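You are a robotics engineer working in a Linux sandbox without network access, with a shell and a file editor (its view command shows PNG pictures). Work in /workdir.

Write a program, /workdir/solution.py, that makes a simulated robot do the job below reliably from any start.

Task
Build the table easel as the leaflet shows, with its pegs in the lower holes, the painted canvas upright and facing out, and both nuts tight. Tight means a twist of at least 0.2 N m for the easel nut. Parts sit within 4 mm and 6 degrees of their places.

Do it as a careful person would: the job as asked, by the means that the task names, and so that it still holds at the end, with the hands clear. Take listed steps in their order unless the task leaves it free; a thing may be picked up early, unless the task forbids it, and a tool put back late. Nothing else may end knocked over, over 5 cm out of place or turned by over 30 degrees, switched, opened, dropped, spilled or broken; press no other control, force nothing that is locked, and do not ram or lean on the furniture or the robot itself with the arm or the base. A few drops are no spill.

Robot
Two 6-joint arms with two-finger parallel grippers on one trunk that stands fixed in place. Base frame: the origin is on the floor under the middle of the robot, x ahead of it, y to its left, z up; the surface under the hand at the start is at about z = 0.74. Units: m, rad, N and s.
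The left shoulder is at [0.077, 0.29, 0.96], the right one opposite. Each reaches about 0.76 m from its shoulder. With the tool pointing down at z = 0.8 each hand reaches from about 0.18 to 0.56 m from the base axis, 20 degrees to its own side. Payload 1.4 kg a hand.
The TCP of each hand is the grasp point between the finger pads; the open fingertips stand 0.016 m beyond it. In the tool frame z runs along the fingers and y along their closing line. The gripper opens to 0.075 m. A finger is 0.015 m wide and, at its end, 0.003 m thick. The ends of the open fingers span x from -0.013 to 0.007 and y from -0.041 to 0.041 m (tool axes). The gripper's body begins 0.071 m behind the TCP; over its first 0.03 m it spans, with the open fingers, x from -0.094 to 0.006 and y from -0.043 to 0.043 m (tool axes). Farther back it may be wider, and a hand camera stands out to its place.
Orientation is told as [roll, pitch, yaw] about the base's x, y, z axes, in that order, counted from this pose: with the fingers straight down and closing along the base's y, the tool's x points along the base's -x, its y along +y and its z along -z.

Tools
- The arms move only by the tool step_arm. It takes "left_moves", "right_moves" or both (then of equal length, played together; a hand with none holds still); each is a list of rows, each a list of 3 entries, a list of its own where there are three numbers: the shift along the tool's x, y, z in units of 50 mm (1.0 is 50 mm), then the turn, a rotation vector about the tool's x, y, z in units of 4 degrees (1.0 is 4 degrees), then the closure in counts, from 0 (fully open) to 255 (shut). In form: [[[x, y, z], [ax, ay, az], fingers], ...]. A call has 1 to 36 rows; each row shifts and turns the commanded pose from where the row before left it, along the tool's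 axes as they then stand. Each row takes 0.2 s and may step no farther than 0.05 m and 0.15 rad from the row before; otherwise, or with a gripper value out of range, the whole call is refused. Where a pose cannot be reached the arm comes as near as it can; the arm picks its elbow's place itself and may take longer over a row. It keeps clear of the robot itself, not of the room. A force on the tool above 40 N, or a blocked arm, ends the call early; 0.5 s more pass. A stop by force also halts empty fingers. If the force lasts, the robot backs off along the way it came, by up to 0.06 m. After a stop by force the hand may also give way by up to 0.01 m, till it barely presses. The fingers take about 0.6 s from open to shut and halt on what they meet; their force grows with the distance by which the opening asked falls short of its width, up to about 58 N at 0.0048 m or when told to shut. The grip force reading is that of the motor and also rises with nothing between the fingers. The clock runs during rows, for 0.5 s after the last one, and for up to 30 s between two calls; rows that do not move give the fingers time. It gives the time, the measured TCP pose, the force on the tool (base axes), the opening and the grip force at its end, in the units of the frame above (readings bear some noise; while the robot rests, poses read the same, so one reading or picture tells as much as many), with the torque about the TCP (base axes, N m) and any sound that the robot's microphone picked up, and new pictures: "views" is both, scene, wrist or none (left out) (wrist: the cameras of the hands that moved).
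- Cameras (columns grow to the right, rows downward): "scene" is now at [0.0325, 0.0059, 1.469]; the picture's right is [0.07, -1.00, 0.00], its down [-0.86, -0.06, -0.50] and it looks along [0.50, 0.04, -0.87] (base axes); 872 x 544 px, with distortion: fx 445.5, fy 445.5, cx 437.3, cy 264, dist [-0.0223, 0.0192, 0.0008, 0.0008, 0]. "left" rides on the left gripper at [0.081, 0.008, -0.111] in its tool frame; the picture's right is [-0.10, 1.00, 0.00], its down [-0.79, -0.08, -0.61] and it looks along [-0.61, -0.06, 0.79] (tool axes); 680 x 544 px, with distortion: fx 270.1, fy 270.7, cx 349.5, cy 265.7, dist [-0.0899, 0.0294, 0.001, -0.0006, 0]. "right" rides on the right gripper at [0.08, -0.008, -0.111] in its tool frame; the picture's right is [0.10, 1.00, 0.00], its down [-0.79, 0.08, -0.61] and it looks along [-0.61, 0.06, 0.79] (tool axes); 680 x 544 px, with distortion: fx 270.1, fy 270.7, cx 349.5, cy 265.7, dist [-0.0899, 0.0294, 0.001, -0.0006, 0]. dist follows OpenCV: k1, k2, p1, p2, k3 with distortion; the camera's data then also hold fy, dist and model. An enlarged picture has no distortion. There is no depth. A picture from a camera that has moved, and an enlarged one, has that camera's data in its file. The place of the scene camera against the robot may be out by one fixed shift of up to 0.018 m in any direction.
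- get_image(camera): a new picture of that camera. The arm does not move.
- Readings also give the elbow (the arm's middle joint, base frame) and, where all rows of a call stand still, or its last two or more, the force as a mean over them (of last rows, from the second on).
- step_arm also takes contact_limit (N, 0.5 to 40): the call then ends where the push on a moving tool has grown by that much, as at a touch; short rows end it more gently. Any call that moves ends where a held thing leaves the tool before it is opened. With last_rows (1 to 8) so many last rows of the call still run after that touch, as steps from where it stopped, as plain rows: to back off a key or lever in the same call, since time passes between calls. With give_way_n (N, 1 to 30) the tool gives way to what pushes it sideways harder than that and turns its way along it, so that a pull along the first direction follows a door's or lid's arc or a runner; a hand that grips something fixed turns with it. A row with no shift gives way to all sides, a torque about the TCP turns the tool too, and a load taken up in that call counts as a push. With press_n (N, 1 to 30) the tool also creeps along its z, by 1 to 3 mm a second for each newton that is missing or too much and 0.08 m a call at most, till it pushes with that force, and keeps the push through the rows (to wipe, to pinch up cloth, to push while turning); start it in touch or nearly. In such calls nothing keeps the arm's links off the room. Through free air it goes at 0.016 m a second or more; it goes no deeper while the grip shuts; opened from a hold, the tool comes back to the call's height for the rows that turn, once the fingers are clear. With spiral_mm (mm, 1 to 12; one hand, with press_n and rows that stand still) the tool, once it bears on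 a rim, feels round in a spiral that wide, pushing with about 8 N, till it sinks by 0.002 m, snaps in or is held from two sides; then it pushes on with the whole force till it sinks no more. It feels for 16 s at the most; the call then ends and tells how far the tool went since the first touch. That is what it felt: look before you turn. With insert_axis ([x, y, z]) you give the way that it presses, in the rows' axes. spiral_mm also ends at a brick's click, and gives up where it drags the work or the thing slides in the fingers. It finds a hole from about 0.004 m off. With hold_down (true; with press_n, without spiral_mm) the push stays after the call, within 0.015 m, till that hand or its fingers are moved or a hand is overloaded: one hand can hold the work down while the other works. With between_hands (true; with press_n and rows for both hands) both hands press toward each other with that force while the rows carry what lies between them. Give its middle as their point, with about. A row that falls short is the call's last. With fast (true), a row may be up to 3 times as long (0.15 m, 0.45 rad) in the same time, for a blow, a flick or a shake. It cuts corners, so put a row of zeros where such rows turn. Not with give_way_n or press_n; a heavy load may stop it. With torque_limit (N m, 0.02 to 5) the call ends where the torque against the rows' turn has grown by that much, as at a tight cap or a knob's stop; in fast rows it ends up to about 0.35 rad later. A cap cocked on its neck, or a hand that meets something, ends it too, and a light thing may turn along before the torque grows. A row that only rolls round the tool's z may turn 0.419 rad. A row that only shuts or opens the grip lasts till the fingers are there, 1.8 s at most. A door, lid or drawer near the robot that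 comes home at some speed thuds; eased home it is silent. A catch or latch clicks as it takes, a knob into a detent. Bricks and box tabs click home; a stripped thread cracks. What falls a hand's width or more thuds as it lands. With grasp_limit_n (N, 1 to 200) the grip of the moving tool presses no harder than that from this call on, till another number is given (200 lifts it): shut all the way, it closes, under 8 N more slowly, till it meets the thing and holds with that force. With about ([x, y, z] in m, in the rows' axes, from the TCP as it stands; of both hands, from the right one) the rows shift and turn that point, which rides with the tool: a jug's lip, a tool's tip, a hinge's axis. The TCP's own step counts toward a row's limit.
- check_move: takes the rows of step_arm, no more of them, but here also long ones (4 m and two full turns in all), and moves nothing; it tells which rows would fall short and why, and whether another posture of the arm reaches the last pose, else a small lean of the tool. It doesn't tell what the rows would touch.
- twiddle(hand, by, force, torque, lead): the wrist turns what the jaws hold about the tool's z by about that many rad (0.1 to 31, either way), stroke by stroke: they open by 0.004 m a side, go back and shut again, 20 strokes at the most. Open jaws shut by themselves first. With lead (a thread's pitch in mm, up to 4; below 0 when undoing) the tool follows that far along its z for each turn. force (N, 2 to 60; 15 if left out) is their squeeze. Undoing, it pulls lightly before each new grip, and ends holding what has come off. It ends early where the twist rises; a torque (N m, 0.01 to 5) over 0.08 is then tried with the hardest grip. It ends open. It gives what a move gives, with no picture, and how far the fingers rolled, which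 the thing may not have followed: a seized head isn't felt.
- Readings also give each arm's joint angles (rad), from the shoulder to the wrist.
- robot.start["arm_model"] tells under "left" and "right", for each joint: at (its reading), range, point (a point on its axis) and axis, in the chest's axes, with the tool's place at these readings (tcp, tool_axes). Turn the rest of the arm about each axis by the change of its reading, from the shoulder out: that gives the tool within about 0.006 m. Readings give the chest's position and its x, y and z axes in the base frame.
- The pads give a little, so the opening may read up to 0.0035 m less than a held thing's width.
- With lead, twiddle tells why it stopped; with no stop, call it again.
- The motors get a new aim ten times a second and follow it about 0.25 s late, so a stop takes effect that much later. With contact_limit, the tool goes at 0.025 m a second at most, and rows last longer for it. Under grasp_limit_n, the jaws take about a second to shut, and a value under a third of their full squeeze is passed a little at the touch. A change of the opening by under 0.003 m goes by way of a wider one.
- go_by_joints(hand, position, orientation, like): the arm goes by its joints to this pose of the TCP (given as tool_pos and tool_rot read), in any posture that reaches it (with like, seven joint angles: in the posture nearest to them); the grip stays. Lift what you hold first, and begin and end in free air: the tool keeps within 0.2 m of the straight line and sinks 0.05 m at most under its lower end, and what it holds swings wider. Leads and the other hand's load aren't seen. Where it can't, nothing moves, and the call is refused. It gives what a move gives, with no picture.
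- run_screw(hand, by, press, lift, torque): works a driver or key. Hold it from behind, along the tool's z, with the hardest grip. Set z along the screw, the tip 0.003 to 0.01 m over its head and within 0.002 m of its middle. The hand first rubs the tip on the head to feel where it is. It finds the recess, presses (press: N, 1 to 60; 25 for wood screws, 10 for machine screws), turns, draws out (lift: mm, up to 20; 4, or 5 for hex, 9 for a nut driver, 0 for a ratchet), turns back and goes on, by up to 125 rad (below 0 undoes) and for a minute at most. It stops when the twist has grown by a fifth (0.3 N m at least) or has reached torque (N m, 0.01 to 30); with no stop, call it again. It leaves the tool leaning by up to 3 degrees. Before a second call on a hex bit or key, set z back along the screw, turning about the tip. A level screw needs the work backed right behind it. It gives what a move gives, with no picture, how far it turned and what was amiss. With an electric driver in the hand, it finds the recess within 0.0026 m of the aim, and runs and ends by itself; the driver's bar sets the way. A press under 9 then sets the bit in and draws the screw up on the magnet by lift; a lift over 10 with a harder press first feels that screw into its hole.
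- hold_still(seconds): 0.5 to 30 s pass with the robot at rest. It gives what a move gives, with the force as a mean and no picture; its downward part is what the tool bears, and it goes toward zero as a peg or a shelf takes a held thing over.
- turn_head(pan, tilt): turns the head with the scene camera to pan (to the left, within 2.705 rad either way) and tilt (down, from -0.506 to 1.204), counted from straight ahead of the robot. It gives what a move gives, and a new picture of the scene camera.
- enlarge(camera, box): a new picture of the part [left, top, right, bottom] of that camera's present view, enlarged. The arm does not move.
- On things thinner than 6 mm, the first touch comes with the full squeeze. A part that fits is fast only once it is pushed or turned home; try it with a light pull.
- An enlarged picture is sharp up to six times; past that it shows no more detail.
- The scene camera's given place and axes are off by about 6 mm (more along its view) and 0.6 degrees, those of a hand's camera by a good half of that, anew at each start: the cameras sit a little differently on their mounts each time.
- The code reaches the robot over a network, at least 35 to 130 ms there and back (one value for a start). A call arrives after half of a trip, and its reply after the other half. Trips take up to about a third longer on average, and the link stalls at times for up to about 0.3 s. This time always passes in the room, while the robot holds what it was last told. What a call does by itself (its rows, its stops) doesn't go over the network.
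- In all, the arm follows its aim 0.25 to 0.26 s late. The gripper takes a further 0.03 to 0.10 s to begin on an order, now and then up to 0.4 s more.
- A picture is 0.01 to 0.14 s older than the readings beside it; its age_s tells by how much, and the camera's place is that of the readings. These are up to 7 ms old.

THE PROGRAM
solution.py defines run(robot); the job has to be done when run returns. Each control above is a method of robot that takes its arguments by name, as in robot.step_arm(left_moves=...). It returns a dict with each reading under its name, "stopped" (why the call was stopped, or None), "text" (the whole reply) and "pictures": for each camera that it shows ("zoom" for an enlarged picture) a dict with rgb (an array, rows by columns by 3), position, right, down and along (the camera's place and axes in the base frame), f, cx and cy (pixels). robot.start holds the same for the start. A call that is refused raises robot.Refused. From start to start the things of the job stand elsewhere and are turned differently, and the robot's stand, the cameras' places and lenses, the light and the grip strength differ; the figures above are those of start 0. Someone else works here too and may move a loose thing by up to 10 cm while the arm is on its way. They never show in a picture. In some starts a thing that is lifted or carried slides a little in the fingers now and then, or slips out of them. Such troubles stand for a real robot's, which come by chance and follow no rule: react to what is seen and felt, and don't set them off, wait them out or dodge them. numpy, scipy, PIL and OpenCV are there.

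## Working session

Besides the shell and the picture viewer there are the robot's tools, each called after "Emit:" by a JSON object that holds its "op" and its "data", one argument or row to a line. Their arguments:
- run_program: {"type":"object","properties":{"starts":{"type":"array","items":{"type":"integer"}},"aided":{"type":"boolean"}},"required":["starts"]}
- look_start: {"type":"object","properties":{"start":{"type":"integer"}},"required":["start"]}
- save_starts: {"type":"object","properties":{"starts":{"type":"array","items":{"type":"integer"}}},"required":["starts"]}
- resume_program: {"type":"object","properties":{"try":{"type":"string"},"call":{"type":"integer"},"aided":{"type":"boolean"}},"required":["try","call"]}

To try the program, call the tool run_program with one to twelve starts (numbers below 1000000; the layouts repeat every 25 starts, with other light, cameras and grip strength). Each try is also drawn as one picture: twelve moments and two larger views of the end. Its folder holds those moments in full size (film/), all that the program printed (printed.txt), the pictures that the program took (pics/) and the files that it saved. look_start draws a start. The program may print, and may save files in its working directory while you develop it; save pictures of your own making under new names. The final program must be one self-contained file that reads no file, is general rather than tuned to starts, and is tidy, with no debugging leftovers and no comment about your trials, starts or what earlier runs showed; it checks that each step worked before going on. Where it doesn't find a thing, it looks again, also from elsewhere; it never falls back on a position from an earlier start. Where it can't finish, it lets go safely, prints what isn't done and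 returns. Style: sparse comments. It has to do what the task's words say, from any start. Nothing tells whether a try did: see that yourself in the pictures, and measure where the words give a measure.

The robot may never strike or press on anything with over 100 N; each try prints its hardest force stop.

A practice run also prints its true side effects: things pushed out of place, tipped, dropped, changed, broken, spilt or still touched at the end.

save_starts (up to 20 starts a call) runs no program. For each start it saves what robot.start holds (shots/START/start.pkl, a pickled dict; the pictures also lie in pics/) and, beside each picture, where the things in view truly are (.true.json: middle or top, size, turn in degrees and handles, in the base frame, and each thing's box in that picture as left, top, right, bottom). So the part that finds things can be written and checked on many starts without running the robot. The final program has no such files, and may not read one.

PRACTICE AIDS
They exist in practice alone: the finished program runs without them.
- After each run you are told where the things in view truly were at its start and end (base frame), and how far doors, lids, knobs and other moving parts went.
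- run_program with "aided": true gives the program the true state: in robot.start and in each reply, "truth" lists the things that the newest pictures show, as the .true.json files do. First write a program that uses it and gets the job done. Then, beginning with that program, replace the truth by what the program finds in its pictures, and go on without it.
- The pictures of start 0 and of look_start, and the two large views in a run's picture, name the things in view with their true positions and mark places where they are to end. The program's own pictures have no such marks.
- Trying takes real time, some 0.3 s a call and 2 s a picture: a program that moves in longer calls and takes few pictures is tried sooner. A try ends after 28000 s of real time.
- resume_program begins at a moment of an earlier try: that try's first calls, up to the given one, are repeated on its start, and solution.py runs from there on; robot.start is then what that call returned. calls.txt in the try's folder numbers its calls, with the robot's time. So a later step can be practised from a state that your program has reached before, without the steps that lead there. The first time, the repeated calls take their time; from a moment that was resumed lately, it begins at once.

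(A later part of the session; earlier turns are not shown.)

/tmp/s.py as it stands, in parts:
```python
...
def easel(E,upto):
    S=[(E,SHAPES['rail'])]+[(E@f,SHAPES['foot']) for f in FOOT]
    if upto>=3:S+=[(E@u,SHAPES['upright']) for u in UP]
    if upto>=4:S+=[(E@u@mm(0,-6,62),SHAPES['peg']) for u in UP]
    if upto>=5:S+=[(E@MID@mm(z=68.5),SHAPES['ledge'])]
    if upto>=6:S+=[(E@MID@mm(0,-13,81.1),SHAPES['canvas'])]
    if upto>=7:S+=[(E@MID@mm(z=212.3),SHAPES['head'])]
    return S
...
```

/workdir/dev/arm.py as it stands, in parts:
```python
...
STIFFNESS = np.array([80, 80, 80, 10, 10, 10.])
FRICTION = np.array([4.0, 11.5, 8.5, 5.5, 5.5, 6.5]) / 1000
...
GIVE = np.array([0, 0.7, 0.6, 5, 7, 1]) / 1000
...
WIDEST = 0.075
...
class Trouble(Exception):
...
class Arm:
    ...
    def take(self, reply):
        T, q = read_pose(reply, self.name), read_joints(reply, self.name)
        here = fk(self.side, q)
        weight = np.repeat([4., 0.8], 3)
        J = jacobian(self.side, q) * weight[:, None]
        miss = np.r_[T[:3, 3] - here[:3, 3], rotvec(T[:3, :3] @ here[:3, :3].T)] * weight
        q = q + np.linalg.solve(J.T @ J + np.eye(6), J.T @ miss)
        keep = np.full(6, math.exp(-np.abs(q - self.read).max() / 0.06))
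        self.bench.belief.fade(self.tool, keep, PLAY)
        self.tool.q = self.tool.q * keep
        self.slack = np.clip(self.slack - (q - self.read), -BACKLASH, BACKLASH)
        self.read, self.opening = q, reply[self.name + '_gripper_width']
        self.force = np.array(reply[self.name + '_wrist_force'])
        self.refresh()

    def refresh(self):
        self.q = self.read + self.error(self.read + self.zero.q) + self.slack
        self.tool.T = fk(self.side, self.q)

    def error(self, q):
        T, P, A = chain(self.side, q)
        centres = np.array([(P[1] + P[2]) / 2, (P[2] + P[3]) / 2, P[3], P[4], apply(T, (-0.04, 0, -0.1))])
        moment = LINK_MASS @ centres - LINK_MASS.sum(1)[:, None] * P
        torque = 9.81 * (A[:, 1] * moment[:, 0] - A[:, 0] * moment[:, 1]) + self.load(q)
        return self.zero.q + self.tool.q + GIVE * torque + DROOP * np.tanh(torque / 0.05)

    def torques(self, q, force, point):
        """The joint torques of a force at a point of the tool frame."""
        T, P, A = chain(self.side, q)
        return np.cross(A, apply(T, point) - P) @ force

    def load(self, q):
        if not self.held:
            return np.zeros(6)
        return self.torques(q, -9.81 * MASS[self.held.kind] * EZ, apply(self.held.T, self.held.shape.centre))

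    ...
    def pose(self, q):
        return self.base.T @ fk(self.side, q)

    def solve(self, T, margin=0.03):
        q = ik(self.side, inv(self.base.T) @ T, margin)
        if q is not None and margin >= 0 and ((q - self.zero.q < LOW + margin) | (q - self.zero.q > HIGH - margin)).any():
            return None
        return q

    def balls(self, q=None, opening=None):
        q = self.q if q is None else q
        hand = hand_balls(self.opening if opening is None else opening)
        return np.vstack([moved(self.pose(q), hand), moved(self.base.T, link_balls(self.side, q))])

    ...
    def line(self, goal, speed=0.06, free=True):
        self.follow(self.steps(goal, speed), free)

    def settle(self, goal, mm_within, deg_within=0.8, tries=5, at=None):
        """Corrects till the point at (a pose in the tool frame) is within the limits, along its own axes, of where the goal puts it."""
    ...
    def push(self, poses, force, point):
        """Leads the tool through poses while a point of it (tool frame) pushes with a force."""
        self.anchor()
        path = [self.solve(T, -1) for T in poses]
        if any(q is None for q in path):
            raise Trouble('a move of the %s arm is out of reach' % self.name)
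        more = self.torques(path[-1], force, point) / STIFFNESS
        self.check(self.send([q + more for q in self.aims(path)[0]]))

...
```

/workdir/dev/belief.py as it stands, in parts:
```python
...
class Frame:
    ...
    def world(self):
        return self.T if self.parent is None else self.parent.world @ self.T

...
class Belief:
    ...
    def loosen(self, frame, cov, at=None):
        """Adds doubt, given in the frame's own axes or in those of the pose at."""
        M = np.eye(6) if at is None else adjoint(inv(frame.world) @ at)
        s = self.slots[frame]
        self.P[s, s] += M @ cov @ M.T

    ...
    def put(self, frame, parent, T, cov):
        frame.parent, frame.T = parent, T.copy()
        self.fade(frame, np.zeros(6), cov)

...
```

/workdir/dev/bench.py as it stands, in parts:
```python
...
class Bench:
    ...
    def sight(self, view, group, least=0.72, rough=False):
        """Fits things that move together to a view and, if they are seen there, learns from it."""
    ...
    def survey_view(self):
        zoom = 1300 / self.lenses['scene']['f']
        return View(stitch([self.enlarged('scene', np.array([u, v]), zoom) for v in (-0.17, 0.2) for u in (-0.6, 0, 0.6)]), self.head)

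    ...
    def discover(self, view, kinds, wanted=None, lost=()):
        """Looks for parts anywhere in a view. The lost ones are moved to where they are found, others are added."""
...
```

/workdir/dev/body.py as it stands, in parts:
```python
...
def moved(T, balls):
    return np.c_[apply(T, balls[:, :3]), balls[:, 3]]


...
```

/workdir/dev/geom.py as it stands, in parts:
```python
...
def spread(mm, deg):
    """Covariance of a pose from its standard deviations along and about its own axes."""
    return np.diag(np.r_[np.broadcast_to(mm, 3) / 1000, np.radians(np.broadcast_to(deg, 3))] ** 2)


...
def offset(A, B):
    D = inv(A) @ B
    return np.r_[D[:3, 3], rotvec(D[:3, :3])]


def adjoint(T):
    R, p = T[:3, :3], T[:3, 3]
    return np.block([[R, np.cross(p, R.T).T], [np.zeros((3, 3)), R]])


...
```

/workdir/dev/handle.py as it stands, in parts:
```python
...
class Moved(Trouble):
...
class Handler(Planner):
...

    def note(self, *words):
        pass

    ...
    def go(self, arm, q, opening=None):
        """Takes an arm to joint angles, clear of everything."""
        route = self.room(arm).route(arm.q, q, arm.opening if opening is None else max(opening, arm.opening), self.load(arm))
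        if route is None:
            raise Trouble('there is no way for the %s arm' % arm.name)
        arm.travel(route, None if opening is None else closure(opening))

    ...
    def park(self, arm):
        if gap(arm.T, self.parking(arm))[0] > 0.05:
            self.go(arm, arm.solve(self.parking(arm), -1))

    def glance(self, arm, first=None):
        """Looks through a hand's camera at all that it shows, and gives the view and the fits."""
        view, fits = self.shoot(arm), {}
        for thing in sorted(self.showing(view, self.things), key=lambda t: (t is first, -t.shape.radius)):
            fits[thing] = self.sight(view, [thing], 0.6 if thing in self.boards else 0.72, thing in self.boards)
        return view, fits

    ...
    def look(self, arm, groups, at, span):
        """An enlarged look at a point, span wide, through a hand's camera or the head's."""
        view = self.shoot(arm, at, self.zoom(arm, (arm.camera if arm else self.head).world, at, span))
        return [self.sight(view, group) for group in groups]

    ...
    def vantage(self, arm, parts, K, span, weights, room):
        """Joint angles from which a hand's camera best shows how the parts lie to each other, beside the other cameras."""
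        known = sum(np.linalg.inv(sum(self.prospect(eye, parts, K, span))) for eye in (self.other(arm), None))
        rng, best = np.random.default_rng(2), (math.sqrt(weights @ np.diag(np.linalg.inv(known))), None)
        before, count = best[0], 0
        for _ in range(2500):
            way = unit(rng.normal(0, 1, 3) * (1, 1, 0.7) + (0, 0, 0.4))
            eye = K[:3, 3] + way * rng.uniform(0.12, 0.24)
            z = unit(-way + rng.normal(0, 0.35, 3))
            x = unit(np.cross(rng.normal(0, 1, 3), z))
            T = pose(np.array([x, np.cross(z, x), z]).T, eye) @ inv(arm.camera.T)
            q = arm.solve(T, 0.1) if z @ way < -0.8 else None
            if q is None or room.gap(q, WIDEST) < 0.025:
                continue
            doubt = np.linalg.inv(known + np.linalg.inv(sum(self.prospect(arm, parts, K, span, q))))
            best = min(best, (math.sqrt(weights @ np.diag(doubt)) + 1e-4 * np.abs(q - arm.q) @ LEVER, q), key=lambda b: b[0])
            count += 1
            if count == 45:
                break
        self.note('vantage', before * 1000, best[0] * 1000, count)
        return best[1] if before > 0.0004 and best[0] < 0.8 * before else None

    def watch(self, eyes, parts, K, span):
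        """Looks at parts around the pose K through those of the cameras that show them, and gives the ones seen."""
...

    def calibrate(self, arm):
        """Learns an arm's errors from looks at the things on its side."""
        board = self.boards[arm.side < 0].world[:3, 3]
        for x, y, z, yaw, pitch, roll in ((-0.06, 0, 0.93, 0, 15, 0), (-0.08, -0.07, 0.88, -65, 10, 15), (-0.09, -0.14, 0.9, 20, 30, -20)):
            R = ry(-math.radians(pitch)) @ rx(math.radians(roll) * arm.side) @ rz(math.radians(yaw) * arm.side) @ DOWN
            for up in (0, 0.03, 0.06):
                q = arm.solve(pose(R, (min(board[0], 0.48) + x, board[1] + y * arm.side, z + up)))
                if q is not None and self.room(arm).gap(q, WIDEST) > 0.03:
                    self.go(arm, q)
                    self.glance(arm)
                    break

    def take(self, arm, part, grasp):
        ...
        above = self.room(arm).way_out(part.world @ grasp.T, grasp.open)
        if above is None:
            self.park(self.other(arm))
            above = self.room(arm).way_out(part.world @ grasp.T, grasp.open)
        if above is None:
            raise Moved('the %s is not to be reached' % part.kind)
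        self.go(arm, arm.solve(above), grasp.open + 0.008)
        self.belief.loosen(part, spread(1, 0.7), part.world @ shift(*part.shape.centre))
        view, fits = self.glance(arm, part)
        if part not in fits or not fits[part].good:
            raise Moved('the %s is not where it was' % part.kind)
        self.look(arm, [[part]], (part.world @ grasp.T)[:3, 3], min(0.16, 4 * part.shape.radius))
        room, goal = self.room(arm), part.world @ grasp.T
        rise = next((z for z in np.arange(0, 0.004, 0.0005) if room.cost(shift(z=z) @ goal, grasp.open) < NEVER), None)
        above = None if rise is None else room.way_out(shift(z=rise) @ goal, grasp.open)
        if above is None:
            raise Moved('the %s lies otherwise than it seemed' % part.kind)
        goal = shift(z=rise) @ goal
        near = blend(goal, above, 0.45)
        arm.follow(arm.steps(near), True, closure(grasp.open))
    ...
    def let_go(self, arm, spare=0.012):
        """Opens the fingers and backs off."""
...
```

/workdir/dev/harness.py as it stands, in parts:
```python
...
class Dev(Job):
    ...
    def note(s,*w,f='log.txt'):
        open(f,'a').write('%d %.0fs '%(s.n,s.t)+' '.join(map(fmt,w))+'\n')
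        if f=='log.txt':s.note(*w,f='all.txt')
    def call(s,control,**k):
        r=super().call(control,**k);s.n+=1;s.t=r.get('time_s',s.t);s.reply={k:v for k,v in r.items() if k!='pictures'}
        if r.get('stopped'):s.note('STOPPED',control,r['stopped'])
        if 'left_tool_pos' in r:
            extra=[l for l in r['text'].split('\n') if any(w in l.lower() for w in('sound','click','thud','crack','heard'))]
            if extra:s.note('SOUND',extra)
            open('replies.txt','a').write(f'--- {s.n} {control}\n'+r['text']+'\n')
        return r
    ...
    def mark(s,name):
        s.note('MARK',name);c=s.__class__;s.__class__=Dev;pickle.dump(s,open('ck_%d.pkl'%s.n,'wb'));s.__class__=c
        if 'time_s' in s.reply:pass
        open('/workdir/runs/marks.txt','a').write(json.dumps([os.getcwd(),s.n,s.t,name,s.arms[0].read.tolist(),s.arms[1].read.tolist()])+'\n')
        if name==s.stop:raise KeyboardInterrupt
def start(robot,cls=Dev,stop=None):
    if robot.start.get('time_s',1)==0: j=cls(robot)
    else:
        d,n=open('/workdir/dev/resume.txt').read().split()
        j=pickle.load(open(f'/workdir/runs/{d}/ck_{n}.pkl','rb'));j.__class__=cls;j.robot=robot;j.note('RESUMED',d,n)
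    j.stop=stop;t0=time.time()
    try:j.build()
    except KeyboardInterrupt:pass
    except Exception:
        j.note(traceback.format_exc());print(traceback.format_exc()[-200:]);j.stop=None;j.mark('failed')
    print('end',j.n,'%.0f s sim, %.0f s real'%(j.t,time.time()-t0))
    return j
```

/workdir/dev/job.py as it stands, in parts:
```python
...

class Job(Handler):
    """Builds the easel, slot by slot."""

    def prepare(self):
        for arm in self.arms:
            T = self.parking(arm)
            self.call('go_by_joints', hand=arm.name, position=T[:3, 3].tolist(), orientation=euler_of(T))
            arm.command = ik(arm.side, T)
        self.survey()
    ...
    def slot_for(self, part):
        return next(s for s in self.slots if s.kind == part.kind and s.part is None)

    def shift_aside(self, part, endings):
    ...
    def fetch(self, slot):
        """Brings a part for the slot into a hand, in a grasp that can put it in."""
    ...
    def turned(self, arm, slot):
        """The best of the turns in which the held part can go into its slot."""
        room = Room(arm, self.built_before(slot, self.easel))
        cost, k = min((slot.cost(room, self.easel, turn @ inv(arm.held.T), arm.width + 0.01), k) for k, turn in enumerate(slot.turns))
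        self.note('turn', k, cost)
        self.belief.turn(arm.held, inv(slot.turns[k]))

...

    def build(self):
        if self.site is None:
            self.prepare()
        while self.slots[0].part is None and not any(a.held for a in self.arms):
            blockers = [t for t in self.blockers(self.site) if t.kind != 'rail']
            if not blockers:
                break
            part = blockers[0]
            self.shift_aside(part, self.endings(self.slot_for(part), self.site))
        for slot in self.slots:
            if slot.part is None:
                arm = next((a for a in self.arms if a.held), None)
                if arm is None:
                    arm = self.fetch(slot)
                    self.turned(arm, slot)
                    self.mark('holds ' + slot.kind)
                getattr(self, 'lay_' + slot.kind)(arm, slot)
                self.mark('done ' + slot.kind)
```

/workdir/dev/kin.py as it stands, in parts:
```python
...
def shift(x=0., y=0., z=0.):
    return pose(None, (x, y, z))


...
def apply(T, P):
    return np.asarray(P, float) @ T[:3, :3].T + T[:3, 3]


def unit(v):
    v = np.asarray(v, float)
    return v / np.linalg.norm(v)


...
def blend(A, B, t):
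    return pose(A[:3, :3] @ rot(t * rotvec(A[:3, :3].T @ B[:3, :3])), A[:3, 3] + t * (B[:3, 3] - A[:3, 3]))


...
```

View /workdir/pics/s.png

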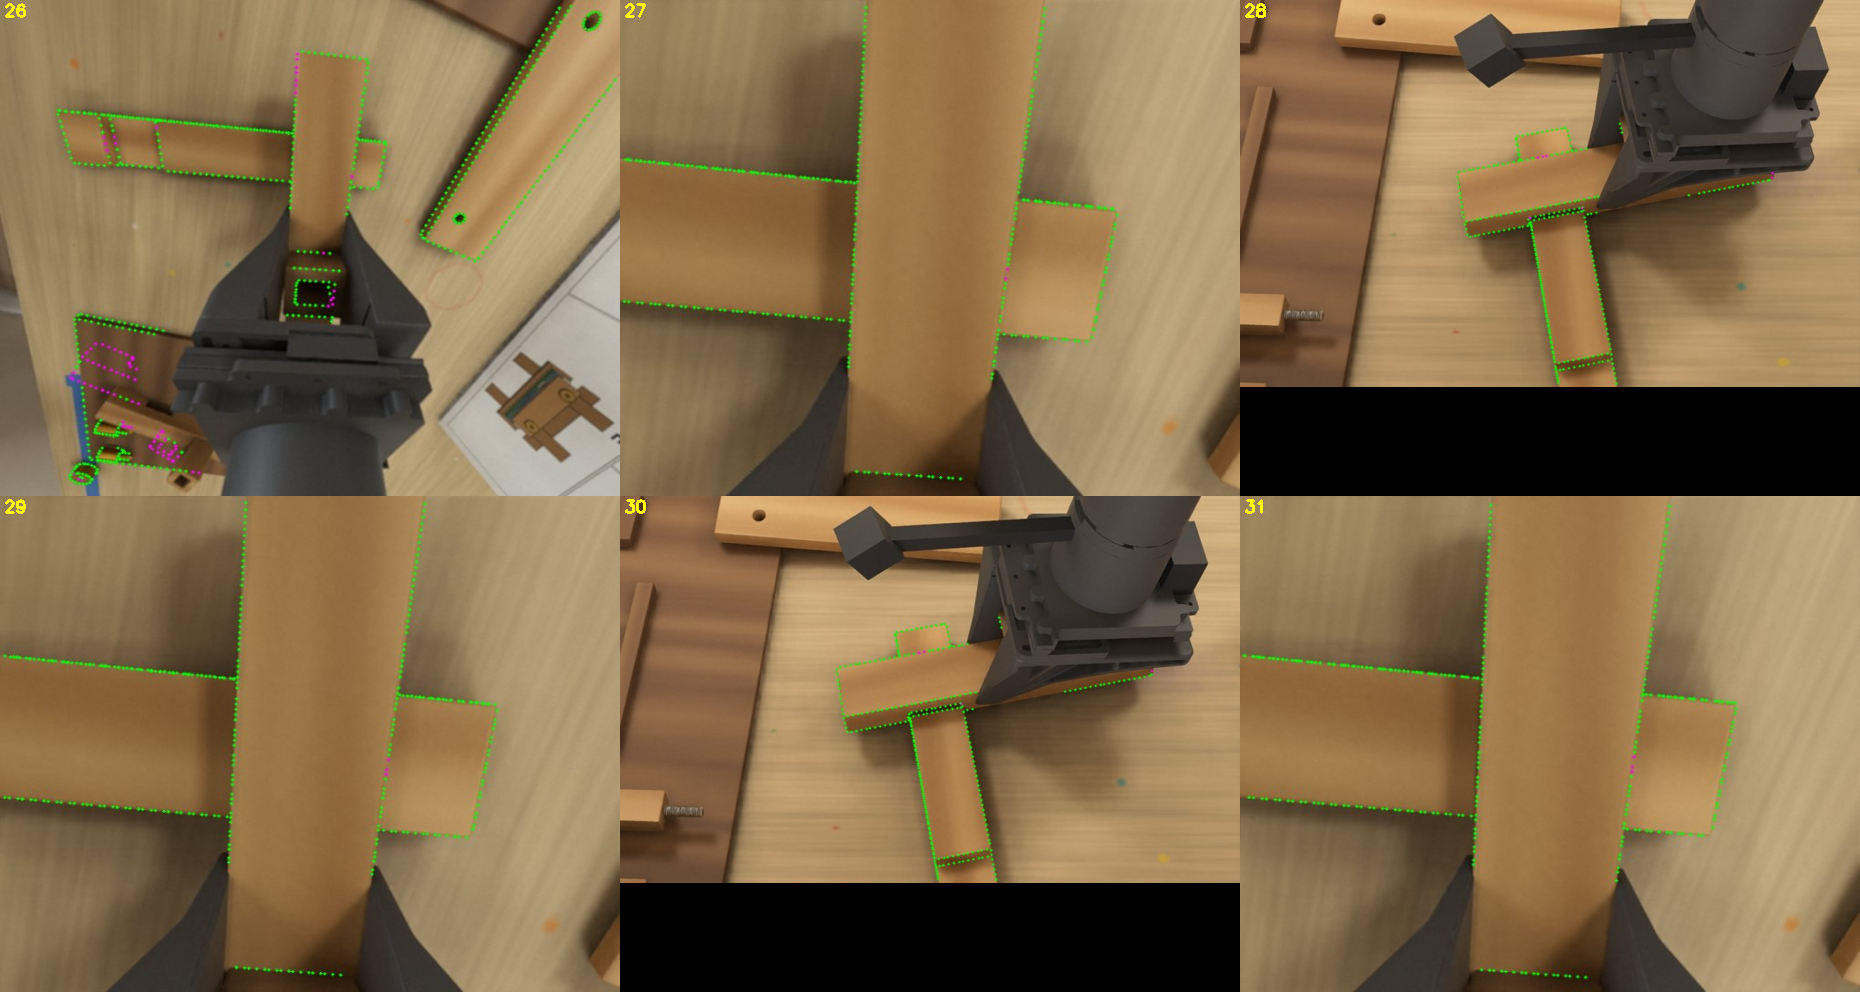

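```bash
cd /workdir/dev; python - <<'E'
s=open('harness.py').read()
s=s.replace(";s.reply={k:v for k,v in r.items() if k!='pictures'}","")
s=s.replace("        if 'left_tool_pos' in r:\n","        if 'left_tool_pos' in r:\n            s.reply={k:v for k,v in r.items() if k!='pictures'}\n")
s=s.replace("        if 'time_s' in s.reply:pass\n","")
open('harness.py','w').write(s)
s=open('handle.py').read()
a=s.index("        for _ in range(2500):");b=s.index("            if q is None or room.gap(q, WIDEST) < 0.025")
s=s[:a]+'''        heading = math.atan2(K[1, 3] - 0.3 * arm.side, K[0, 3] - 0.06)
        for _ in range(700):
            yaw, pitch, swing, roll = rng.uniform((-0.5, -1.4, -1.2, -1.9), (0.5, 0, 1.2, 1.9))
            R = rz(heading + yaw) @ ry(pitch) @ rx(swing) @ rz(roll) @ DOWN
            subject = apply(arm.camera.T, unit(rng.uniform((-0.8, -0.75, 1), (0.8, 0.1, 1))) * rng.uniform(0.12, 0.26))
            q = arm.solve(pose(R, K[:3, 3] - R @ subject), 0.1)
'''+s[b:]
open('handle.py','w').write(s)
E
echo "014_start5 112" > resume.txt
cat > ../solution.py <<'E'
import sys;sys.path.insert(0,'/workdir/dev')
from harness import *
class T(Dev):
    def lay_foot(s,arm,slot):
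        part,rail=arm.held,s.slots[0].part
        goal=lambda z:rail.world@slot.T@mm(z=z)@inv(part.T)
        K=lambda:rail.world@slot.T@mm(0,60.8,14)
        eyes=[arm,None]
        arm.line(goal(-1),.02,False)
        rep=lambda t:s.note(t,offset(K(),part.world@mm(0,60.8,14)),arm.force,np.array(s.reply[arm.name+'_moment']),str(((arm.command-arm.read)*1e3).round(1)) if arm.command is not None else '')
        rep('down')
        pt=apply(part.T,(0,.0608,.009))
        s.note('J',str((arm.torques(arm.q,-EZ,pt)).round(3)))
        for F in(2,4,8,16,0):
            arm.push([goal(0)]*4,-F*EZ,pt);rep('F%d'%F)
        s.watch(eyes,[part,rail],K(),.11);rep('seen')
        s.mark('pressed')
        arm.line(goal(6),.02,False);rep('up')
        s.belief.loosen(rail,spread((1,1,4),(2,2,1)))
        s.watch(eyes,[part,rail],K(),.11);rep('seen');s.note(rail.world[:3,3])
        raise KeyboardInterrupt
def run(robot):
    start(robot,T)
E
```

```text
(no output)
```

Emit:
{"op": "resume_program", "data": {
  "try": "014_start5",
  "call": 112
}}

```text
start 5: the program ran to its end; ended at 240 s after 11 calls; force stops 0; side effects: easel foot1 is still touched; picture: runs/015_start5/film.png
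truly, at the start (base frame, m): easel cross rail middle [0.496, 0.03, 0.749], turned 90.0 degrees; easel foot middle [0.317, 0.004, 0.766], turned 164.0 degrees; easel upright middle [0.328, 0.307, 0.76], turned -2.0 degrees; ledge peg middle [0.317, -0.274, 0.752], turned -90.0 degrees; easel foot middle [0.375, -0.195, 0.772], turned 70.0 degrees; easel upright middle [0.378, 0.306, 0.76], turned -2.0 degrees; ledge peg middle [0.317, -0.329, 0.752], turned -90.0 degrees; easel ledge middle [0.576, 0.379, 0.76], turned -170.0 degrees; painted canvas middle [0.548, -0.245, 0.81], turned -90.0 degrees; easel head rail middle [0.576, 0.123, 0.751], turned 87.0 degrees; easel nut middle [0.435, 0.047, 0.747], turned 119.0 degrees; easel nut middle [0.274, -0.394, 0.747], turned -92.0 degrees; canvas board middle [0.43, -0.245, 0.758], turned -90.0 degrees; upright board middle [0.453, 0.303, 0.747], turned -92.0 degrees
truly, at the end (base frame, m): easel cross rail middle [0.395, 0.059, 0.749], turned -168.0 degrees; easel foot middle [0.462, 0.035, 0.77], turned 12.0 degrees; easel upright middle [0.328, 0.307, 0.76], turned -2.0 degrees; ledge peg middle [0.317, -0.274, 0.752], turned -90.0 degrees; easel foot middle [0.392, -0.254, 0.772], turned 69.0 degrees; easel upright middle [0.378, 0.306, 0.76], turned -2.0 degrees; ledge peg middle [0.317, -0.329, 0.752], turned -90.0 degrees; easel ledge middle [0.576, 0.379, 0.76], turned -170.0 degrees; painted canvas middle [0.548, -0.245, 0.81], turned -90.0 degrees; easel head rail middle [0.576, 0.123, 0.751], turned 87.0 degrees; easel nut middle [0.471, 0.492, 0.747], turned -2.0 degrees; easel nut middle [0.274, -0.394, 0.747], turned -92.0 degrees; upright board middle [0.453, 0.303, 0.747], turned -92.0 degrees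; canvas board middle [0.43, -0.245, 0.758], turned -90.0 degrees; table easel leaflet middle [0.79, 0.025, 0.873], turned -92.0 degrees
end 123 240 s sim, 25 s real
```

```bash
cd /workdir; cat runs/015_start5/log.txt; grep -v "^left\|^right\|^chest\|^head\|^time\|^---" runs/015_start5/replies.txt | sort | uniq -c
```

```text
112 229s RESUMED 014_start5 112
113 231s down [1.1 1.2 5.9|0.3 -0.4 -0.0] [-0.8 -0.3  1.3] [ 0.01 -0.01 -0.01] [  0.3  27.1   1.3 -15.6   1.5   1.2]
113 231s J [ 0.     0.51   0.277  0.044 -0.112 -0.001]
114 232s F2 [-0.6 -0.3 -0.6|-0.1 0.1 -0.1] [-1.1  0.1  4.3] [-0.08 -0.02 -0.01] [  0.5  27.   -3.2  -1.5 -22.8  -0.9]
115 234s F4 [-0.5 -0.7 -0.9|-0.2 0.0 -0.1] [-2.  -0.1  2.2] [0.17 0.05 0.01] [ -0.4  24.4  -4.6  12.6 -36.1   0.8]
116 235s F8 [-1.3 -1.6 -2.4|-0.5 0.3 -0.1] [-3.1 -1.1  6.3] [ 0.24 -0.02 -0.05] [  0.6  47.1  10.8  26.  -68.1   0.1]
117 237s F16 [-1.6 -2.9 -3.9|-1.0 0.3 -0.1] [ 1.3 -0.5 12.8] [ 0.2  -0.04  0.01] [  -0.2   80.9   36.2   51.1 -150.7   -0.7]
118 238s F0 [1.7 0.7 0.9|0.2 -0.4 -0.0] [ 2.4  1.9 -2.6] [0.01 0.   0.03] [  0.9 -17.  -12.8  -6.   11.    1.5]
120 238s seen [0.6 0.3 0.9|0.1 -0.3 0.0] [ 2.4  1.9 -2.6] [0.01 0.   0.03] [  0.9 -17.  -12.8  -6.   11.    1.5]
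120 238s MARK pressed
121 240s up [-0.2 0.1 4.2|0.1 -0.1 -0.0] [ 2.8  1.  -1.7] [-0.06  0.    0.02] [  0.3 -17.7 -22.4  13.2   3.9  -0.2]
123 240s seen [-0.1 -0.1 4.8|0.1 -0.3 0.0] [ 2.8  1.  -1.7] [-0.06  0.    0.02] [  0.3 -17.7 -22.4  13.2   3.9  -0.2]
123 240s [0.401  0.0655 0.7398]
```

```bash
cd /workdir/dev; python - <<'E'
s=open('arm.py').read()
s=s.replace('''        self.force = np.array(reply[self.name + '_wrist_force'])
        self.refresh()
''','''        self.force = np.array(reply[self.name + '_wrist_force'])
        self.refresh()

    def bearing(self):
        """The joint torques with which the arm pushes on something."""
        lag = 0 if self.command is None else self.command - self.read + self.load(self.read) / STIFFNESS
        return STIFFNESS * (lag - np.clip(lag, -1.3 * FRICTION, 1.3 * FRICTION))
''')
s=s.replace("self.q = self.read + self.error(self.read + self.zero.q) + self.slack","self.q = self.read + self.error(self.read + self.zero.q, self.bearing()) + self.slack")
s=s.replace("def error(self, q):","def error(self, q, bearing=0.):").replace("+ self.load(q)\n        return self.zero.q","+ self.load(q) - bearing\n        return self.zero.q")
s=s.replace("more = self.torques(path[-1], force, point) / STIFFNESS\n","more = self.torques(path[-1], force, point) * (1 / STIFFNESS + GIVE)\n")
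open('arm.py','w').write(s)

s=open('plan.py').read()
a=s.index("class Slot:");b=s.index("    def cost(self, room, easel")
s=s[:a]+'''class Slot:
    """A part's place T in the easel's frame, the slots that it goes on, and the shifts (mm, own axes) by which it comes there.

    The part meets them at its point key, mouth mm before it is home."""

    def __init__(self, kind, T, shifts, on=(), key=(0, 0, 0), mouth=0., span=0.1, turns=(SAME,)):
        self.kind, self.T, self.shifts, self.on, self.turns, self.part = kind, T, [mm(*s) for s in shifts], on, turns, None
        self.key, self.mouth, self.span = mm(*key) @ pose(rx(np.pi / 2 * (kind == 'peg'))), mouth / 1000, span

'''+s[b:]
a=s.index("def easel_slots");b=s.index("SITE = ")
s=s[:a]+'''def easel_slots():
    either, rolls = (SAME, HALF_TURN), [pose(ry(a)) for a in np.radians(np.arange(-75, 76, 15))]
    rail = Slot('rail', SAME, [(0, 0, 30)], turns=either)
    feet = [Slot('foot', T, [(0, 0, 36), (0, 0, 18)], [rail], (0, 60.8, 9), 9, 0.11) for T in FEET]
    uprights = [Slot('upright', f.T @ SOCKET, [(0, 0, 52), (0, 0, 25)], [f], (0, 0, 0), 32.3, 0.1, either) for f in feet]
    pegs = [Slot('peg', u.T @ mm(0, -6, 62), [(0, -32, 0), (0, -14, 0)], [u], (0, 12, 0), 13, 0.07, rolls) for u in uprights]
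    ledge = Slot('ledge', MIDDLE @ mm(z=68.5), [(0, 0, z) for z in (178, 150, 120, 90, 60, 30)], uprights, (0, 0, 0), 143.8, 0.17)
    canvas = Slot('canvas', MIDDLE @ mm(0, -13, 81.1), [(0, -16, 24), (0, -6, 12)], [ledge], (0, 0, 0), 8, 0.2)
    head = Slot('head', MIDDLE @ mm(z=212.3), [(0, 0, 40), (0, 0, 18)], uprights, (0, 0, 0), 20.7, 0.16)
    nuts = [Slot('nut', u.T @ mm(z=224.8), [(0, 0, 24)], [u], (0, 0, 0), 8.2, 0.07) for u in uprights]
    return [rail, *feet, *uprights, *pegs, ledge, canvas, head, *nuts]


'''+s[b:]
s=s.replace("FEET = [mm(x, -60.8) for x in (-60, 60)]\nUPRIGHTS = [foot @ SOCKET for foot in FEET]\n","FEET = [mm(x, -60.8) for x in (60, -60)]\n")
open('plan.py','w').write(s)

s=open('handle.py').read()
s=s.replace('''            fits[thing] = self.sight(view, [thing], 0.6 if thing in self.boards else 0.72, thing in self.boards)
        return view, fits''','''            fit = fits[thing] = self.sight(view, [thing], 0.6 if thing in self.boards else 0.72, thing in self.boards)
            if fit.count > 40 and fit.quality < 0.4 and thing in self.loose():
                self.unsure = True
        return fits''')
s=s.replace("view, fits = self.glance(arm, part)","fits = self.glance(arm, part)").replace(", and gives the view and the fits.",", and gives the fits.")
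s=s.replace('''        if part not in fits or not fits[part].good:
            raise Moved('the %s is not where it was' % part.kind)
''','''        if part not in fits or not fits[part].good or self.unsure:
            raise Moved('a part is not where it was')
''')
s=s.replace('''    def note(self, *words):''','''    unsure = False

    def note(self, *words):''')
s=s.replace('''    def calibrate(self, arm):''','''    def review(self):
        """Looks over the whole table and finds the parts that have moved."""
        for arm in self.arms:
            self.park(arm)
        view, lost = self.survey_view(), []
        for thing in self.loose():
            if thing.parent is None:
                self.belief.loosen(thing, spread(1.5, 1), thing.world @ shift(*thing.shape.centre))
                fit = self.sight(view, [thing])
                if not fit.good and fit.count > 25:
                    lost.append(thing)
        found = self.discover(view, [t.kind for t in lost], lost=lost) if lost else []
        self.note('review', [t.kind for t in lost], [t.middle for t in found])
        self.unsure = False

    def calibrate(self, arm):''')
open('handle.py','w').write(s)

s=open('job.py').read()
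a=s.index("    def build(self):")
s=s[:a]+'''    def aim(self, slot, out=0., aside=(0, 0)):
        """The pose of the slot's key on the parts that it goes on, drawn out by some way."""
        key = slot.T @ slot.key @ shift(*aside, out)
        if len(slot.on) == 1:
            return slot.on[0].part.world @ inv(slot.on[0].T) @ key
        ends = [s.part.world @ shift(z=(inv(s.T) @ key)[2, 3]) for s in slot.on]
        x = unit(ends[0][:3, 3] - ends[1][:3, 3])
        y = unit(np.cross(ends[0][:3, 2] + ends[1][:3, 2], x))
        return pose(np.array([x, y, np.cross(x, y)]).T, (ends[0][:3, 3] + ends[1][:3, 3]) / 2) @ shift(*aside)

    def tool_at(self, arm, slot, out=0., aside=(0, 0)):
        return self.aim(slot, out, aside) @ inv(arm.held.T @ slot.key)

    def miss(self, arm, slot):
        """How the held part's key lies to its way in: aside, still to go, and turned."""
        K = arm.held.world @ slot.key
        out = offset(self.aim(slot), K)[2]
        return offset(self.aim(slot, out), K) + np.r_[0, 0, out, 0, 0, 0]

    def shaken(self, size=1.):
        """Takes in that the easel may have slid on the table."""
        self.belief.loosen(self.slots[0].part, spread((size, size, 0), (0, 0, 0.6 * size)))

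    def observers(self, arm, slot, out):
        """The cameras that are to watch a part go in; the other hand comes to help where its view adds much."""
        other, part = self.other(arm), arm.held
        there = self.tool_at(arm, slot, out)
        swept = [arm.balls(arm.solve(T, -1)) for T in (arm.T, there, self.tool_at(arm, slot))]
        parts = [part] + [s.part for s in slot.on]
        weights = np.array([1, 1, 0.2, 0.02 ** 2, 0.02 ** 2, 0.02 ** 2])
        q = self.vantage(other, parts, self.aim(slot, out), slot.span, weights, Room(other, self.solids(), np.vstack(swept)))
        if q is None or self.room(other).route(other.q, q, WIDEST) is None:
            return [arm, None]
        self.go(other, q, WIDEST)
        self.glance(other)
        return [arm, None, other]

    def align(self, arm, slot, eyes, out, within=0.4):
        """Looks and corrects till the held part is on its way in, some way out."""
        parts = [arm.held] + [s.part for s in slot.on]
        for _ in range(4):
            seen = self.watch(eyes, parts, self.aim(slot, out), slot.span)
            if len(seen) < len(parts):
                raise Trouble('the %s and its place are not both to be seen' % slot.kind)
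            miss = self.miss(arm, slot)
            self.note('miss', miss)
            if np.abs(miss[:2]).max() * 1000 < 2.5 * within and np.abs(miss[3:]).max() < 0.02:
                return
            arm.settle(self.tool_at(arm, slot, out), (within, within, 1.5), 0.5, 2, arm.held.T @ slot.key)

    def shove(self, arm, slot, out, force, wiggle=0.):
        """Moves the held part along its way in and pushes, rocking it by wiggle degrees; gives how far it still has to go."""
        key, goal = arm.held.T @ slot.key, self.aim(slot, out)
        start = self.aim(slot, self.miss(arm, slot)[2])
        n = int(gap(start, goal)[0] / 0.005) + 1
        poses = [blend(start, goal, k / n) for k in range(1, n + 1)] + [goal] * 2
        if wiggle:
            sway = [math.radians(wiggle) * np.array([math.cos(t), math.sin(t), 0.6 * math.sin(1.5 * t)]) for t in np.arange(10) * 1.2]
            poses += [goal @ pose(rot(v)) for v in sway] + [goal] * 2
        arm.push([K @ inv(key) for K in poses], -force * goal[:3, 2], key[:3, 3])
        self.note('shove', out * 1000, force, wiggle, self.miss(arm, slot), arm.force)
        return self.miss(arm, slot)[2]

    def enter(self, arm, slot, eyes, mouth, depth=0.005):
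        """Tries the part at the mouth, a little elsewhere each time, till it goes in."""
        out = mouth + 0.0035
        for k, aside in enumerate(0.0005 * np.array([(0, 0), (0, 0), (1, 1), (0, 0), (-1, -1), (1, -1), (0, 0), (-1, 1), (2, 0), (-2, 0), (0, 2), (0, -2)])):
            arm.line(self.tool_at(arm, slot, out, aside), 0.03, k == 0)
            if k % 3 == 0:
                self.shaken(0.5 * (k > 0))
                self.align(arm, slot, eyes, out)
            self.note('settle', arm.settle(self.tool_at(arm, slot, out, aside), (0.35, 0.35, 1.5), 0.5, 4, arm.held.T @ slot.key))
            arm.line(self.tool_at(arm, slot, mouth - depth, aside), 0.015, False)
            self.note('peck', self.miss(arm, slot))
            if self.miss(arm, slot)[2] < mouth - 0.003 or self.shove(arm, slot, mouth - depth, 1.5, 0.7) < mouth - 0.003:
                return
        raise Trouble('the %s does not go in' % slot.kind)

    def home(self, arm, slot, force):
        """Pushes a part that has entered all the way in."""
        left = self.shove(arm, slot, 0, 1)
        for share, wiggle in ((0.6, 0), (1, 1), (1, 2)):
            if left < 0.0008 and share == 1:
                break
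            left = self.shove(arm, slot, 0, share * force, wiggle)
        if left > 0.0025:
            raise Trouble('the %s does not go home' % slot.kind)

    def insert(self, arm, slot, force):
        part = arm.held
        self.go(arm, arm.solve(self.easel @ slot.T @ slot.shifts[0] @ inv(part.T), 0))
        self.shaken()
        self.glance(arm, part)
        eyes = self.observers(arm, slot, slot.mouth + 0.0035)
        self.mark('over ' + slot.kind)
        self.enter(arm, slot, eyes, slot.mouth)
        self.home(arm, slot, force)
        self.watch(eyes, [part] + [s.part for s in slot.on], self.aim(slot, slot.mouth), slot.span)
        self.note('home', self.miss(arm, slot))
        self.let_go(arm)
        slot.part = part
        self.belief.put(part, self.slots[0].part, slot.T, PLAYS[slot.kind])
        self.shaken()
        self.glance(arm, part)
        self.note('placed', offset(slot.T, part.T))

    def lay_foot(self, arm, slot):
        self.insert(arm, slot, 4)

    def lay_upright(self, arm, slot):
        self.insert(arm, slot, 5)

    def lay_peg(self, arm, slot):
        self.insert(arm, slot, 1.5)

    def fill(self, slot):
        while slot.kind == 'rail' and not any(a.held for a in self.arms):
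            blockers = [t for t in self.blockers(self.site) if t.kind != 'rail']
            if not blockers:
                break
            self.shift_aside(blockers[0], self.endings(self.slot_for(blockers[0]), self.site))
        arm = next((a for a in self.arms if a.held), None)
        if arm is None:
            arm = self.fetch(slot)
            self.turned(arm, slot)
            self.mark('holds ' + slot.kind)
        getattr(self, 'lay_' + slot.kind)(arm, slot)
        self.mark('done ' + slot.kind)

    def build(self):
        if self.site is None:
            self.prepare()
        for slot in self.slots:
            while slot.part is None:
                try:
                    if self.unsure and not any(a.held for a in self.arms):
                        self.review()
                    self.fill(slot)
                except Moved as trouble:
                    self.note('moved', trouble)
                    self.tries = getattr(self, 'tries', 0) + 1
                    if self.tries > 4:
                        raise
                    self.review()
'''
s=s.replace('''class Job(Handler):''','''PLAYS = {'foot': adjoint(mm(0, 60.8)) @ spread((0.3, 0.3, 0.1), (0.1, 0.1, 1)) @ adjoint(mm(0, 60.8)).T,
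         'upright': spread(0.6, (1.3, 1.3, 1.5)), 'peg': spread(1, (3, 0.1, 3)), 'ledge': spread(1, 2), 'canvas': spread(3, 2),
         'head': spread(2, 2), 'nut': spread(2, 2)}


class Job(Handler):''')
open('job.py','w').write(s)
E
cat > ../solution.py <<'E'
import sys;sys.path.insert(0,'/workdir/dev')
from harness import *
def run(robot):
    start(robot,stop='holds peg')
E
```

```text
(no output)
```

Emit:
{"op": "run_program", "data": {
  "starts": [5]
}}

```text
start 5: the program ran to its end; ended at 372 s after 195 calls; force stops 0; side effects: easel post2 is still touched; picture: runs/016_start5/film.png
truly, at the start (base frame, m): easel cross rail middle [0.496, 0.03, 0.749], turned 90.0 degrees; easel foot middle [0.317, 0.004, 0.766], turned 164.0 degrees; easel upright middle [0.328, 0.307, 0.76], turned -2.0 degrees; ledge peg middle [0.317, -0.274, 0.752], turned -90.0 degrees; easel foot middle [0.375, -0.195, 0.772], turned 70.0 degrees; easel upright middle [0.378, 0.306, 0.76], turned -2.0 degrees; ledge peg middle [0.317, -0.329, 0.752], turned -90.0 degrees; easel ledge middle [0.576, 0.379, 0.76], turned -170.0 degrees; painted canvas middle [0.548, -0.245, 0.81], turned -90.0 degrees; easel head rail middle [0.576, 0.123, 0.751], turned 87.0 degrees; easel nut middle [0.435, 0.047, 0.747], turned 119.0 degrees; easel nut middle [0.274, -0.394, 0.747], turned -92.0 degrees; canvas board middle [0.43, -0.245, 0.758], turned -90.0 degrees; upright board middle [0.453, 0.303, 0.747], turned -92.0 degrees
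truly, at the end (base frame, m): easel cross rail middle [0.393, 0.059, 0.749], turned -169.0 degrees; easel foot middle [0.459, 0.034, 0.766], turned 12.0 degrees; easel upright middle [0.328, 0.307, 0.76], turned -2.0 degrees; ledge peg middle [0.317, -0.274, 0.752], turned -90.0 degrees; easel foot middle [0.341, 0.011, 0.766], turned 11.0 degrees; easel upright middle [0.46, 0.033, 0.877], turned 11.0 degrees; ledge peg middle [0.317, -0.329, 0.752], turned -90.0 degrees; easel ledge middle [0.576, 0.379, 0.76], turned -170.0 degrees; painted canvas middle [0.548, -0.245, 0.81], turned -90.0 degrees; easel head rail middle [0.576, 0.123, 0.751], turned 87.0 degrees; easel nut middle [0.274, -0.394, 0.747], turned -92.0 degrees; upright board middle [0.453, 0.303, 0.747], turned -92.0 degrees; canvas board middle [0.43, -0.245, 0.758], turned -90.0 degrees; table easel leaflet middle [0.79, 0.025, 0.873], turned -92.0 degrees; green rag middle [0.373, -0.693, 0.758], its own corners [[0.306, -0.754, 0.743], [0.342, -0.682, 0.741], [0.403, -0.565, 0.741], [0.364, -0.74, 0.744]], 27% lying open
me(arm, slot, force)
    ~~~~~~~~~^^^^^^^^^^^^^^^^^^
  File "/workdir/dev/job.py", line 158, in home
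    raise Trouble('the %s does not go home' % slot.kind)
arm.Trouble: the upright does not go home

end 195 372 s sim, 574 s real
```

```bash
cd /workdir; cat runs/016_start5/log.txt | cut -c1-150
```

```text
9 4s MARK surveyed
25 68s MARK prepared
25 68s aside foot right [ 0.4404 -0.4632  0.74  ] 2.094
32 84s take foot [0.6 0.4 0.5|-0.1 0.1 0.0]
34 85s width 0.0313 0.032
41 101s down [-0.2 -0.7 0.7|-0.1 0.2 0.1]
45 104s MARK aside
45 104s aside nut left [0.435 0.5   0.74 ] 0
56 133s take nut [0.7 -0.8 1.1|0.1 0.0 -0.1]
58 135s width 0.025 0.026
65 150s down [-1.8 -0.2 -0.1|-0.1 0.4 0.1]
69 153s MARK aside
69 153s fetch rail left 0.2441 40 [0.007  0.     0.0205] [-0.2588  0.     -0.9659]
76 168s take rail [-0.1 -0.2 -0.5|-0.2 -0.1 0.2]
78 169s width 0.0294 0.03
80 171s turn 1 0.06484
80 171s MARK holds rail
84 181s down [-0.3 0.9 -0.3|0.0 -0.0 0.0]
88 184s MARK done rail
88 184s fetch foot right 0.4405 13 [0.     0.0288 0.022 ] [ 0.      0.2588 -0.9659]
96 207s take foot [0.7 0.7 -0.1|-0.3 0.1 -0.1]
98 209s width 0.0314 0.032
100 211s turn 0 0.2919
100 211s MARK holds foot
103 224s vantage 1.046 0.7587 18
106 241s MARK over foot
110 243s miss [-0.4 0.3 13.2|-0.4 -0.4 -0.0]
114 248s settle [-0.0 1.0 0.7|0.1 -0.1 0.1]
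115 249s peck [0.4 1.0 5.6|0.2 -0.3 0.1]
116 250s shove 0 1 0 [-1.1 -0.7 0.0|-0.2 0.2 -0.0] [-2.4 -1.6  0.8]
117 252s shove 0 2.4 0 [-0.7 -1.0 -0.4|-0.2 0.1 -0.0] [ 0.6 -1.   1. ]
120 252s home [-0.0 -0.4 0.2|-0.1 -0.0 -0.0]
124 256s placed [-0.1 -0.1 -0.0|0.0 -0.0 0.1]
124 256s MARK done foot
124 256s fetch foot left 0.8586 6 [0.     0.103  0.0205] [ 0.     -0.2588 -0.9659]
136 290s take foot [-0.3 0.6 -0.1|0.0 -0.0 -0.2]
138 291s width 0.0314 0.032
140 293s turn 0 0.053
140 293s MARK holds foot
143 303s vantage 0.7359 0.6187 3
143 303s MARK over foot
146 305s miss [-1.1 4.8 10.5|0.7 0.2 -0.1]
150 308s miss [0.1 0.6 12.4|0.2 -0.0 -0.3]
154 312s settle [0.0 0.9 -0.4|0.2 0.1 -0.0]
155 313s peck [-0.6 1.4 7.5|0.1 0.1 0.2]
156 317s shove 4 1.5 0.7 [0.1 0.1 7.4|-0.3 0.2 -0.1] [-1.7  1.5  4. ]
157 318s settle [0.1 0.1 -0.4|0.3 0.2 0.0]
158 319s peck [0.3 -0.2 7.5|0.1 0.1 0.1]
159 323s shove 4 1.5 0.7 [-0.4 1.5 2.7|0.3 0.4 -0.3] [-1.6  0.2 -0.3]
160 324s shove 0 1 0 [-0.6 0.4 -0.1|-0.2 0.2 -0.1] [-0.3  0.3  2.5]
161 325s shove 0 2.4 0 [-1.2 0.7 0.4|0.1 0.4 -0.2] [-1.   1.8 -0.8]
163 325s home [-0.8 1.3 0.3|0.1 0.4 -0.1]
167 329s placed [0.4 0.2 0.0|-0.0 0.0 0.5]
167 329s MARK done foot
167 329s fetch upright left 0.2557 13 [ 0.     -0.0076  0.0946] [ 0.      0.9397 -0.342 ]
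172 338s take upright [-0.1 -0.8 0.7|0.3 -0.0 0.1]
174 339s width 0.0173 0.018
176 341s turn 1 0.08629
176 341s MARK holds upright
179 350s vantage 0.7733 0.6689 42
179 350s MARK over upright
182 353s miss [-3.1 0.2 34.2|0.1 0.7 0.8]
186 356s miss [-0.7 -0.4 35.6|0.1 0.3 0.0]
190 360s settle [-0.5 -0.4 -0.2|0.0 0.1 -0.0]
191 361s peck [-1.0 0.4 27.6|0.1 0.2 -0.1]
192 364s shove 0 1 0 [0.9 -1.8 4.1|-0.4 0.1 0.0] [-2.2  2.1  2.1]
193 365s shove 0 3 0 [1.0 -1.6 3.7|-0.4 -0.2 -0.0] [0.8 0.1 5.1]
194 368s shove 0 5 1 [0.7 -2.5 4.0|-0.6 -0.1 -0.4] [-1.3  0.9  4.6]
195 372s shove 0 5 2 [0.0 -3.8 3.2|-1.0 0.1 -0.7] [-1.1  1.4  5.8]
195 372s Traceback (most recent call last):
  File "/workdir/dev/harness.py", line 42, in start
    try:j.build()
        ~~~~~~~^^
  File "/workdir/dev/job.py", line 209, in build
    self.fill(slot)
    ~~~~~~~~~^^^^^^
  File "/workdir/dev/job.py", line 198, in fill
    getattr(self, 'lay_' + slot.kind)(arm, slot)
    ~~~~~~~~~~~~~~~~~~~~~~~~~~~~~~~~~^^^^^^^^^^^
  File "/workdir/dev/job.py", line 182, in lay_upright
    self.insert(arm, slot, 5)
    ~~~~~~~~~~~^^^^^^^^^^^^^^
  File "/workdir/dev/job.py", line 168, in insert
    self.home(arm, slot, force)
    ~~~~~~~~~^^^^^^^^^^^^^^^^^^
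  File "/workdir/dev/job.py", line 158, in home
    raise Trouble('the %s does not go home' % slot.kind)
arm.Trouble: the upright does not go home

195 372s MARK failed
```

```bash
cd /workdir; ls runs/016_start5/ov | tail -1; tail -22 runs/016_start5/all.txt | grep pic | cut -c1-120; echo "016_start5 195" > dev/resume.txt
cat > solution.py <<'E'
import sys;sys.path.insert(0,'/workdir/dev')
from harness import *
class T(Dev):
    def lay_upright(s,arm,slot):
        part=arm.held;parts=[part,slot.on[0].part]
        for F in(8,12,16,0):
            s.shove(arm,slot,.004,F)
        s.watch([arm,None],parts,s.aim(slot,.04),.1);s.note('seen',s.miss(arm,slot))
        arm.line(s.tool_at(arm,slot,.012),.02,False);s.note('up',s.miss(arm,slot),arm.force)
        s.watch([arm,None],parts,s.aim(slot,.04),.1);s.note('seen',s.miss(arm,slot))
        s.shove(arm,slot,.004,2);s.shove(arm,slot,.004,0)
        s.let_go(arm)
        s.belief.loosen(part,spread(1,1.5))
        s.glance(arm,part);s.note('placed',offset(s.easel@slot.T,part.world))
        o=s.other(arm)
        q=o.solve(pose(rz(1.)@ry(-.9)@DOWN,apply(s.easel@slot.T,(-0.03,-.06,.08))));s.go(o,q);s.glance(o,part)
        s.look(o,[[part]],apply(part.world,(0,0,.07)),.08);s.note('placed',offset(s.easel@slot.T,part.world))
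        s.look(o,[[part]],apply(part.world,(0,0,.22)),.05)
        raise KeyboardInterrupt
def run(robot):
    start(robot,T)
E
```

```text
053.jpg
```

Emit:
{"op": "resume_program", "data": {
  "try": "016_start5",
  "call": 195
}}

```text
start 5: the program ran to its end; ended at 397 s after 20 calls; force stops 0; side effects: none; picture: runs/017_start5/film.png
truly, at the start (base frame, m): easel cross rail middle [0.496, 0.03, 0.749], turned 90.0 degrees; easel foot middle [0.317, 0.004, 0.766], turned 164.0 degrees; easel upright middle [0.328, 0.307, 0.76], turned -2.0 degrees; ledge peg middle [0.317, -0.274, 0.752], turned -90.0 degrees; easel foot middle [0.375, -0.195, 0.772], turned 70.0 degrees; easel upright middle [0.378, 0.306, 0.76], turned -2.0 degrees; ledge peg middle [0.317, -0.329, 0.752], turned -90.0 degrees; easel ledge middle [0.576, 0.379, 0.76], turned -170.0 degrees; painted canvas middle [0.548, -0.245, 0.81], turned -90.0 degrees; easel head rail middle [0.576, 0.123, 0.751], turned 87.0 degrees; easel nut middle [0.435, 0.047, 0.747], turned 119.0 degrees; easel nut middle [0.274, -0.394, 0.747], turned -92.0 degrees; canvas board middle [0.43, -0.245, 0.758], turned -90.0 degrees; upright board middle [0.453, 0.303, 0.747], turned -92.0 degrees
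truly, at the end (base frame, m): easel cross rail middle [0.392, 0.06, 0.749], turned -169.0 degrees; easel foot middle [0.458, 0.035, 0.766], turned 11.0 degrees; easel upright middle [0.328, 0.307, 0.76], turned -2.0 degrees; ledge peg middle [0.317, -0.274, 0.752], turned -90.0 degrees; easel foot middle [0.341, 0.011, 0.766], turned 11.0 degrees; easel upright middle [0.459, 0.035, 0.877], turned 11.0 degrees; ledge peg middle [0.317, -0.329, 0.752], turned -90.0 degrees; easel ledge middle [0.576, 0.379, 0.76], turned -170.0 degrees; painted canvas middle [0.548, -0.245, 0.81], turned -90.0 degrees; easel head rail middle [0.576, 0.123, 0.751], turned 87.0 degrees; easel nut middle [0.427, 0.492, 0.747], turned 0.0 degrees; easel nut middle [0.274, -0.394, 0.747], turned -92.0 degrees; canvas board middle [0.43, -0.245, 0.758], turned -90.0 degrees; upright board middle [0.453, 0.303, 0.747], turned -92.0 degrees; table easel leaflet middle [0.79, 0.025, 0.873], turned -92.0 degrees
end 215 397 s sim, 46 s real
```

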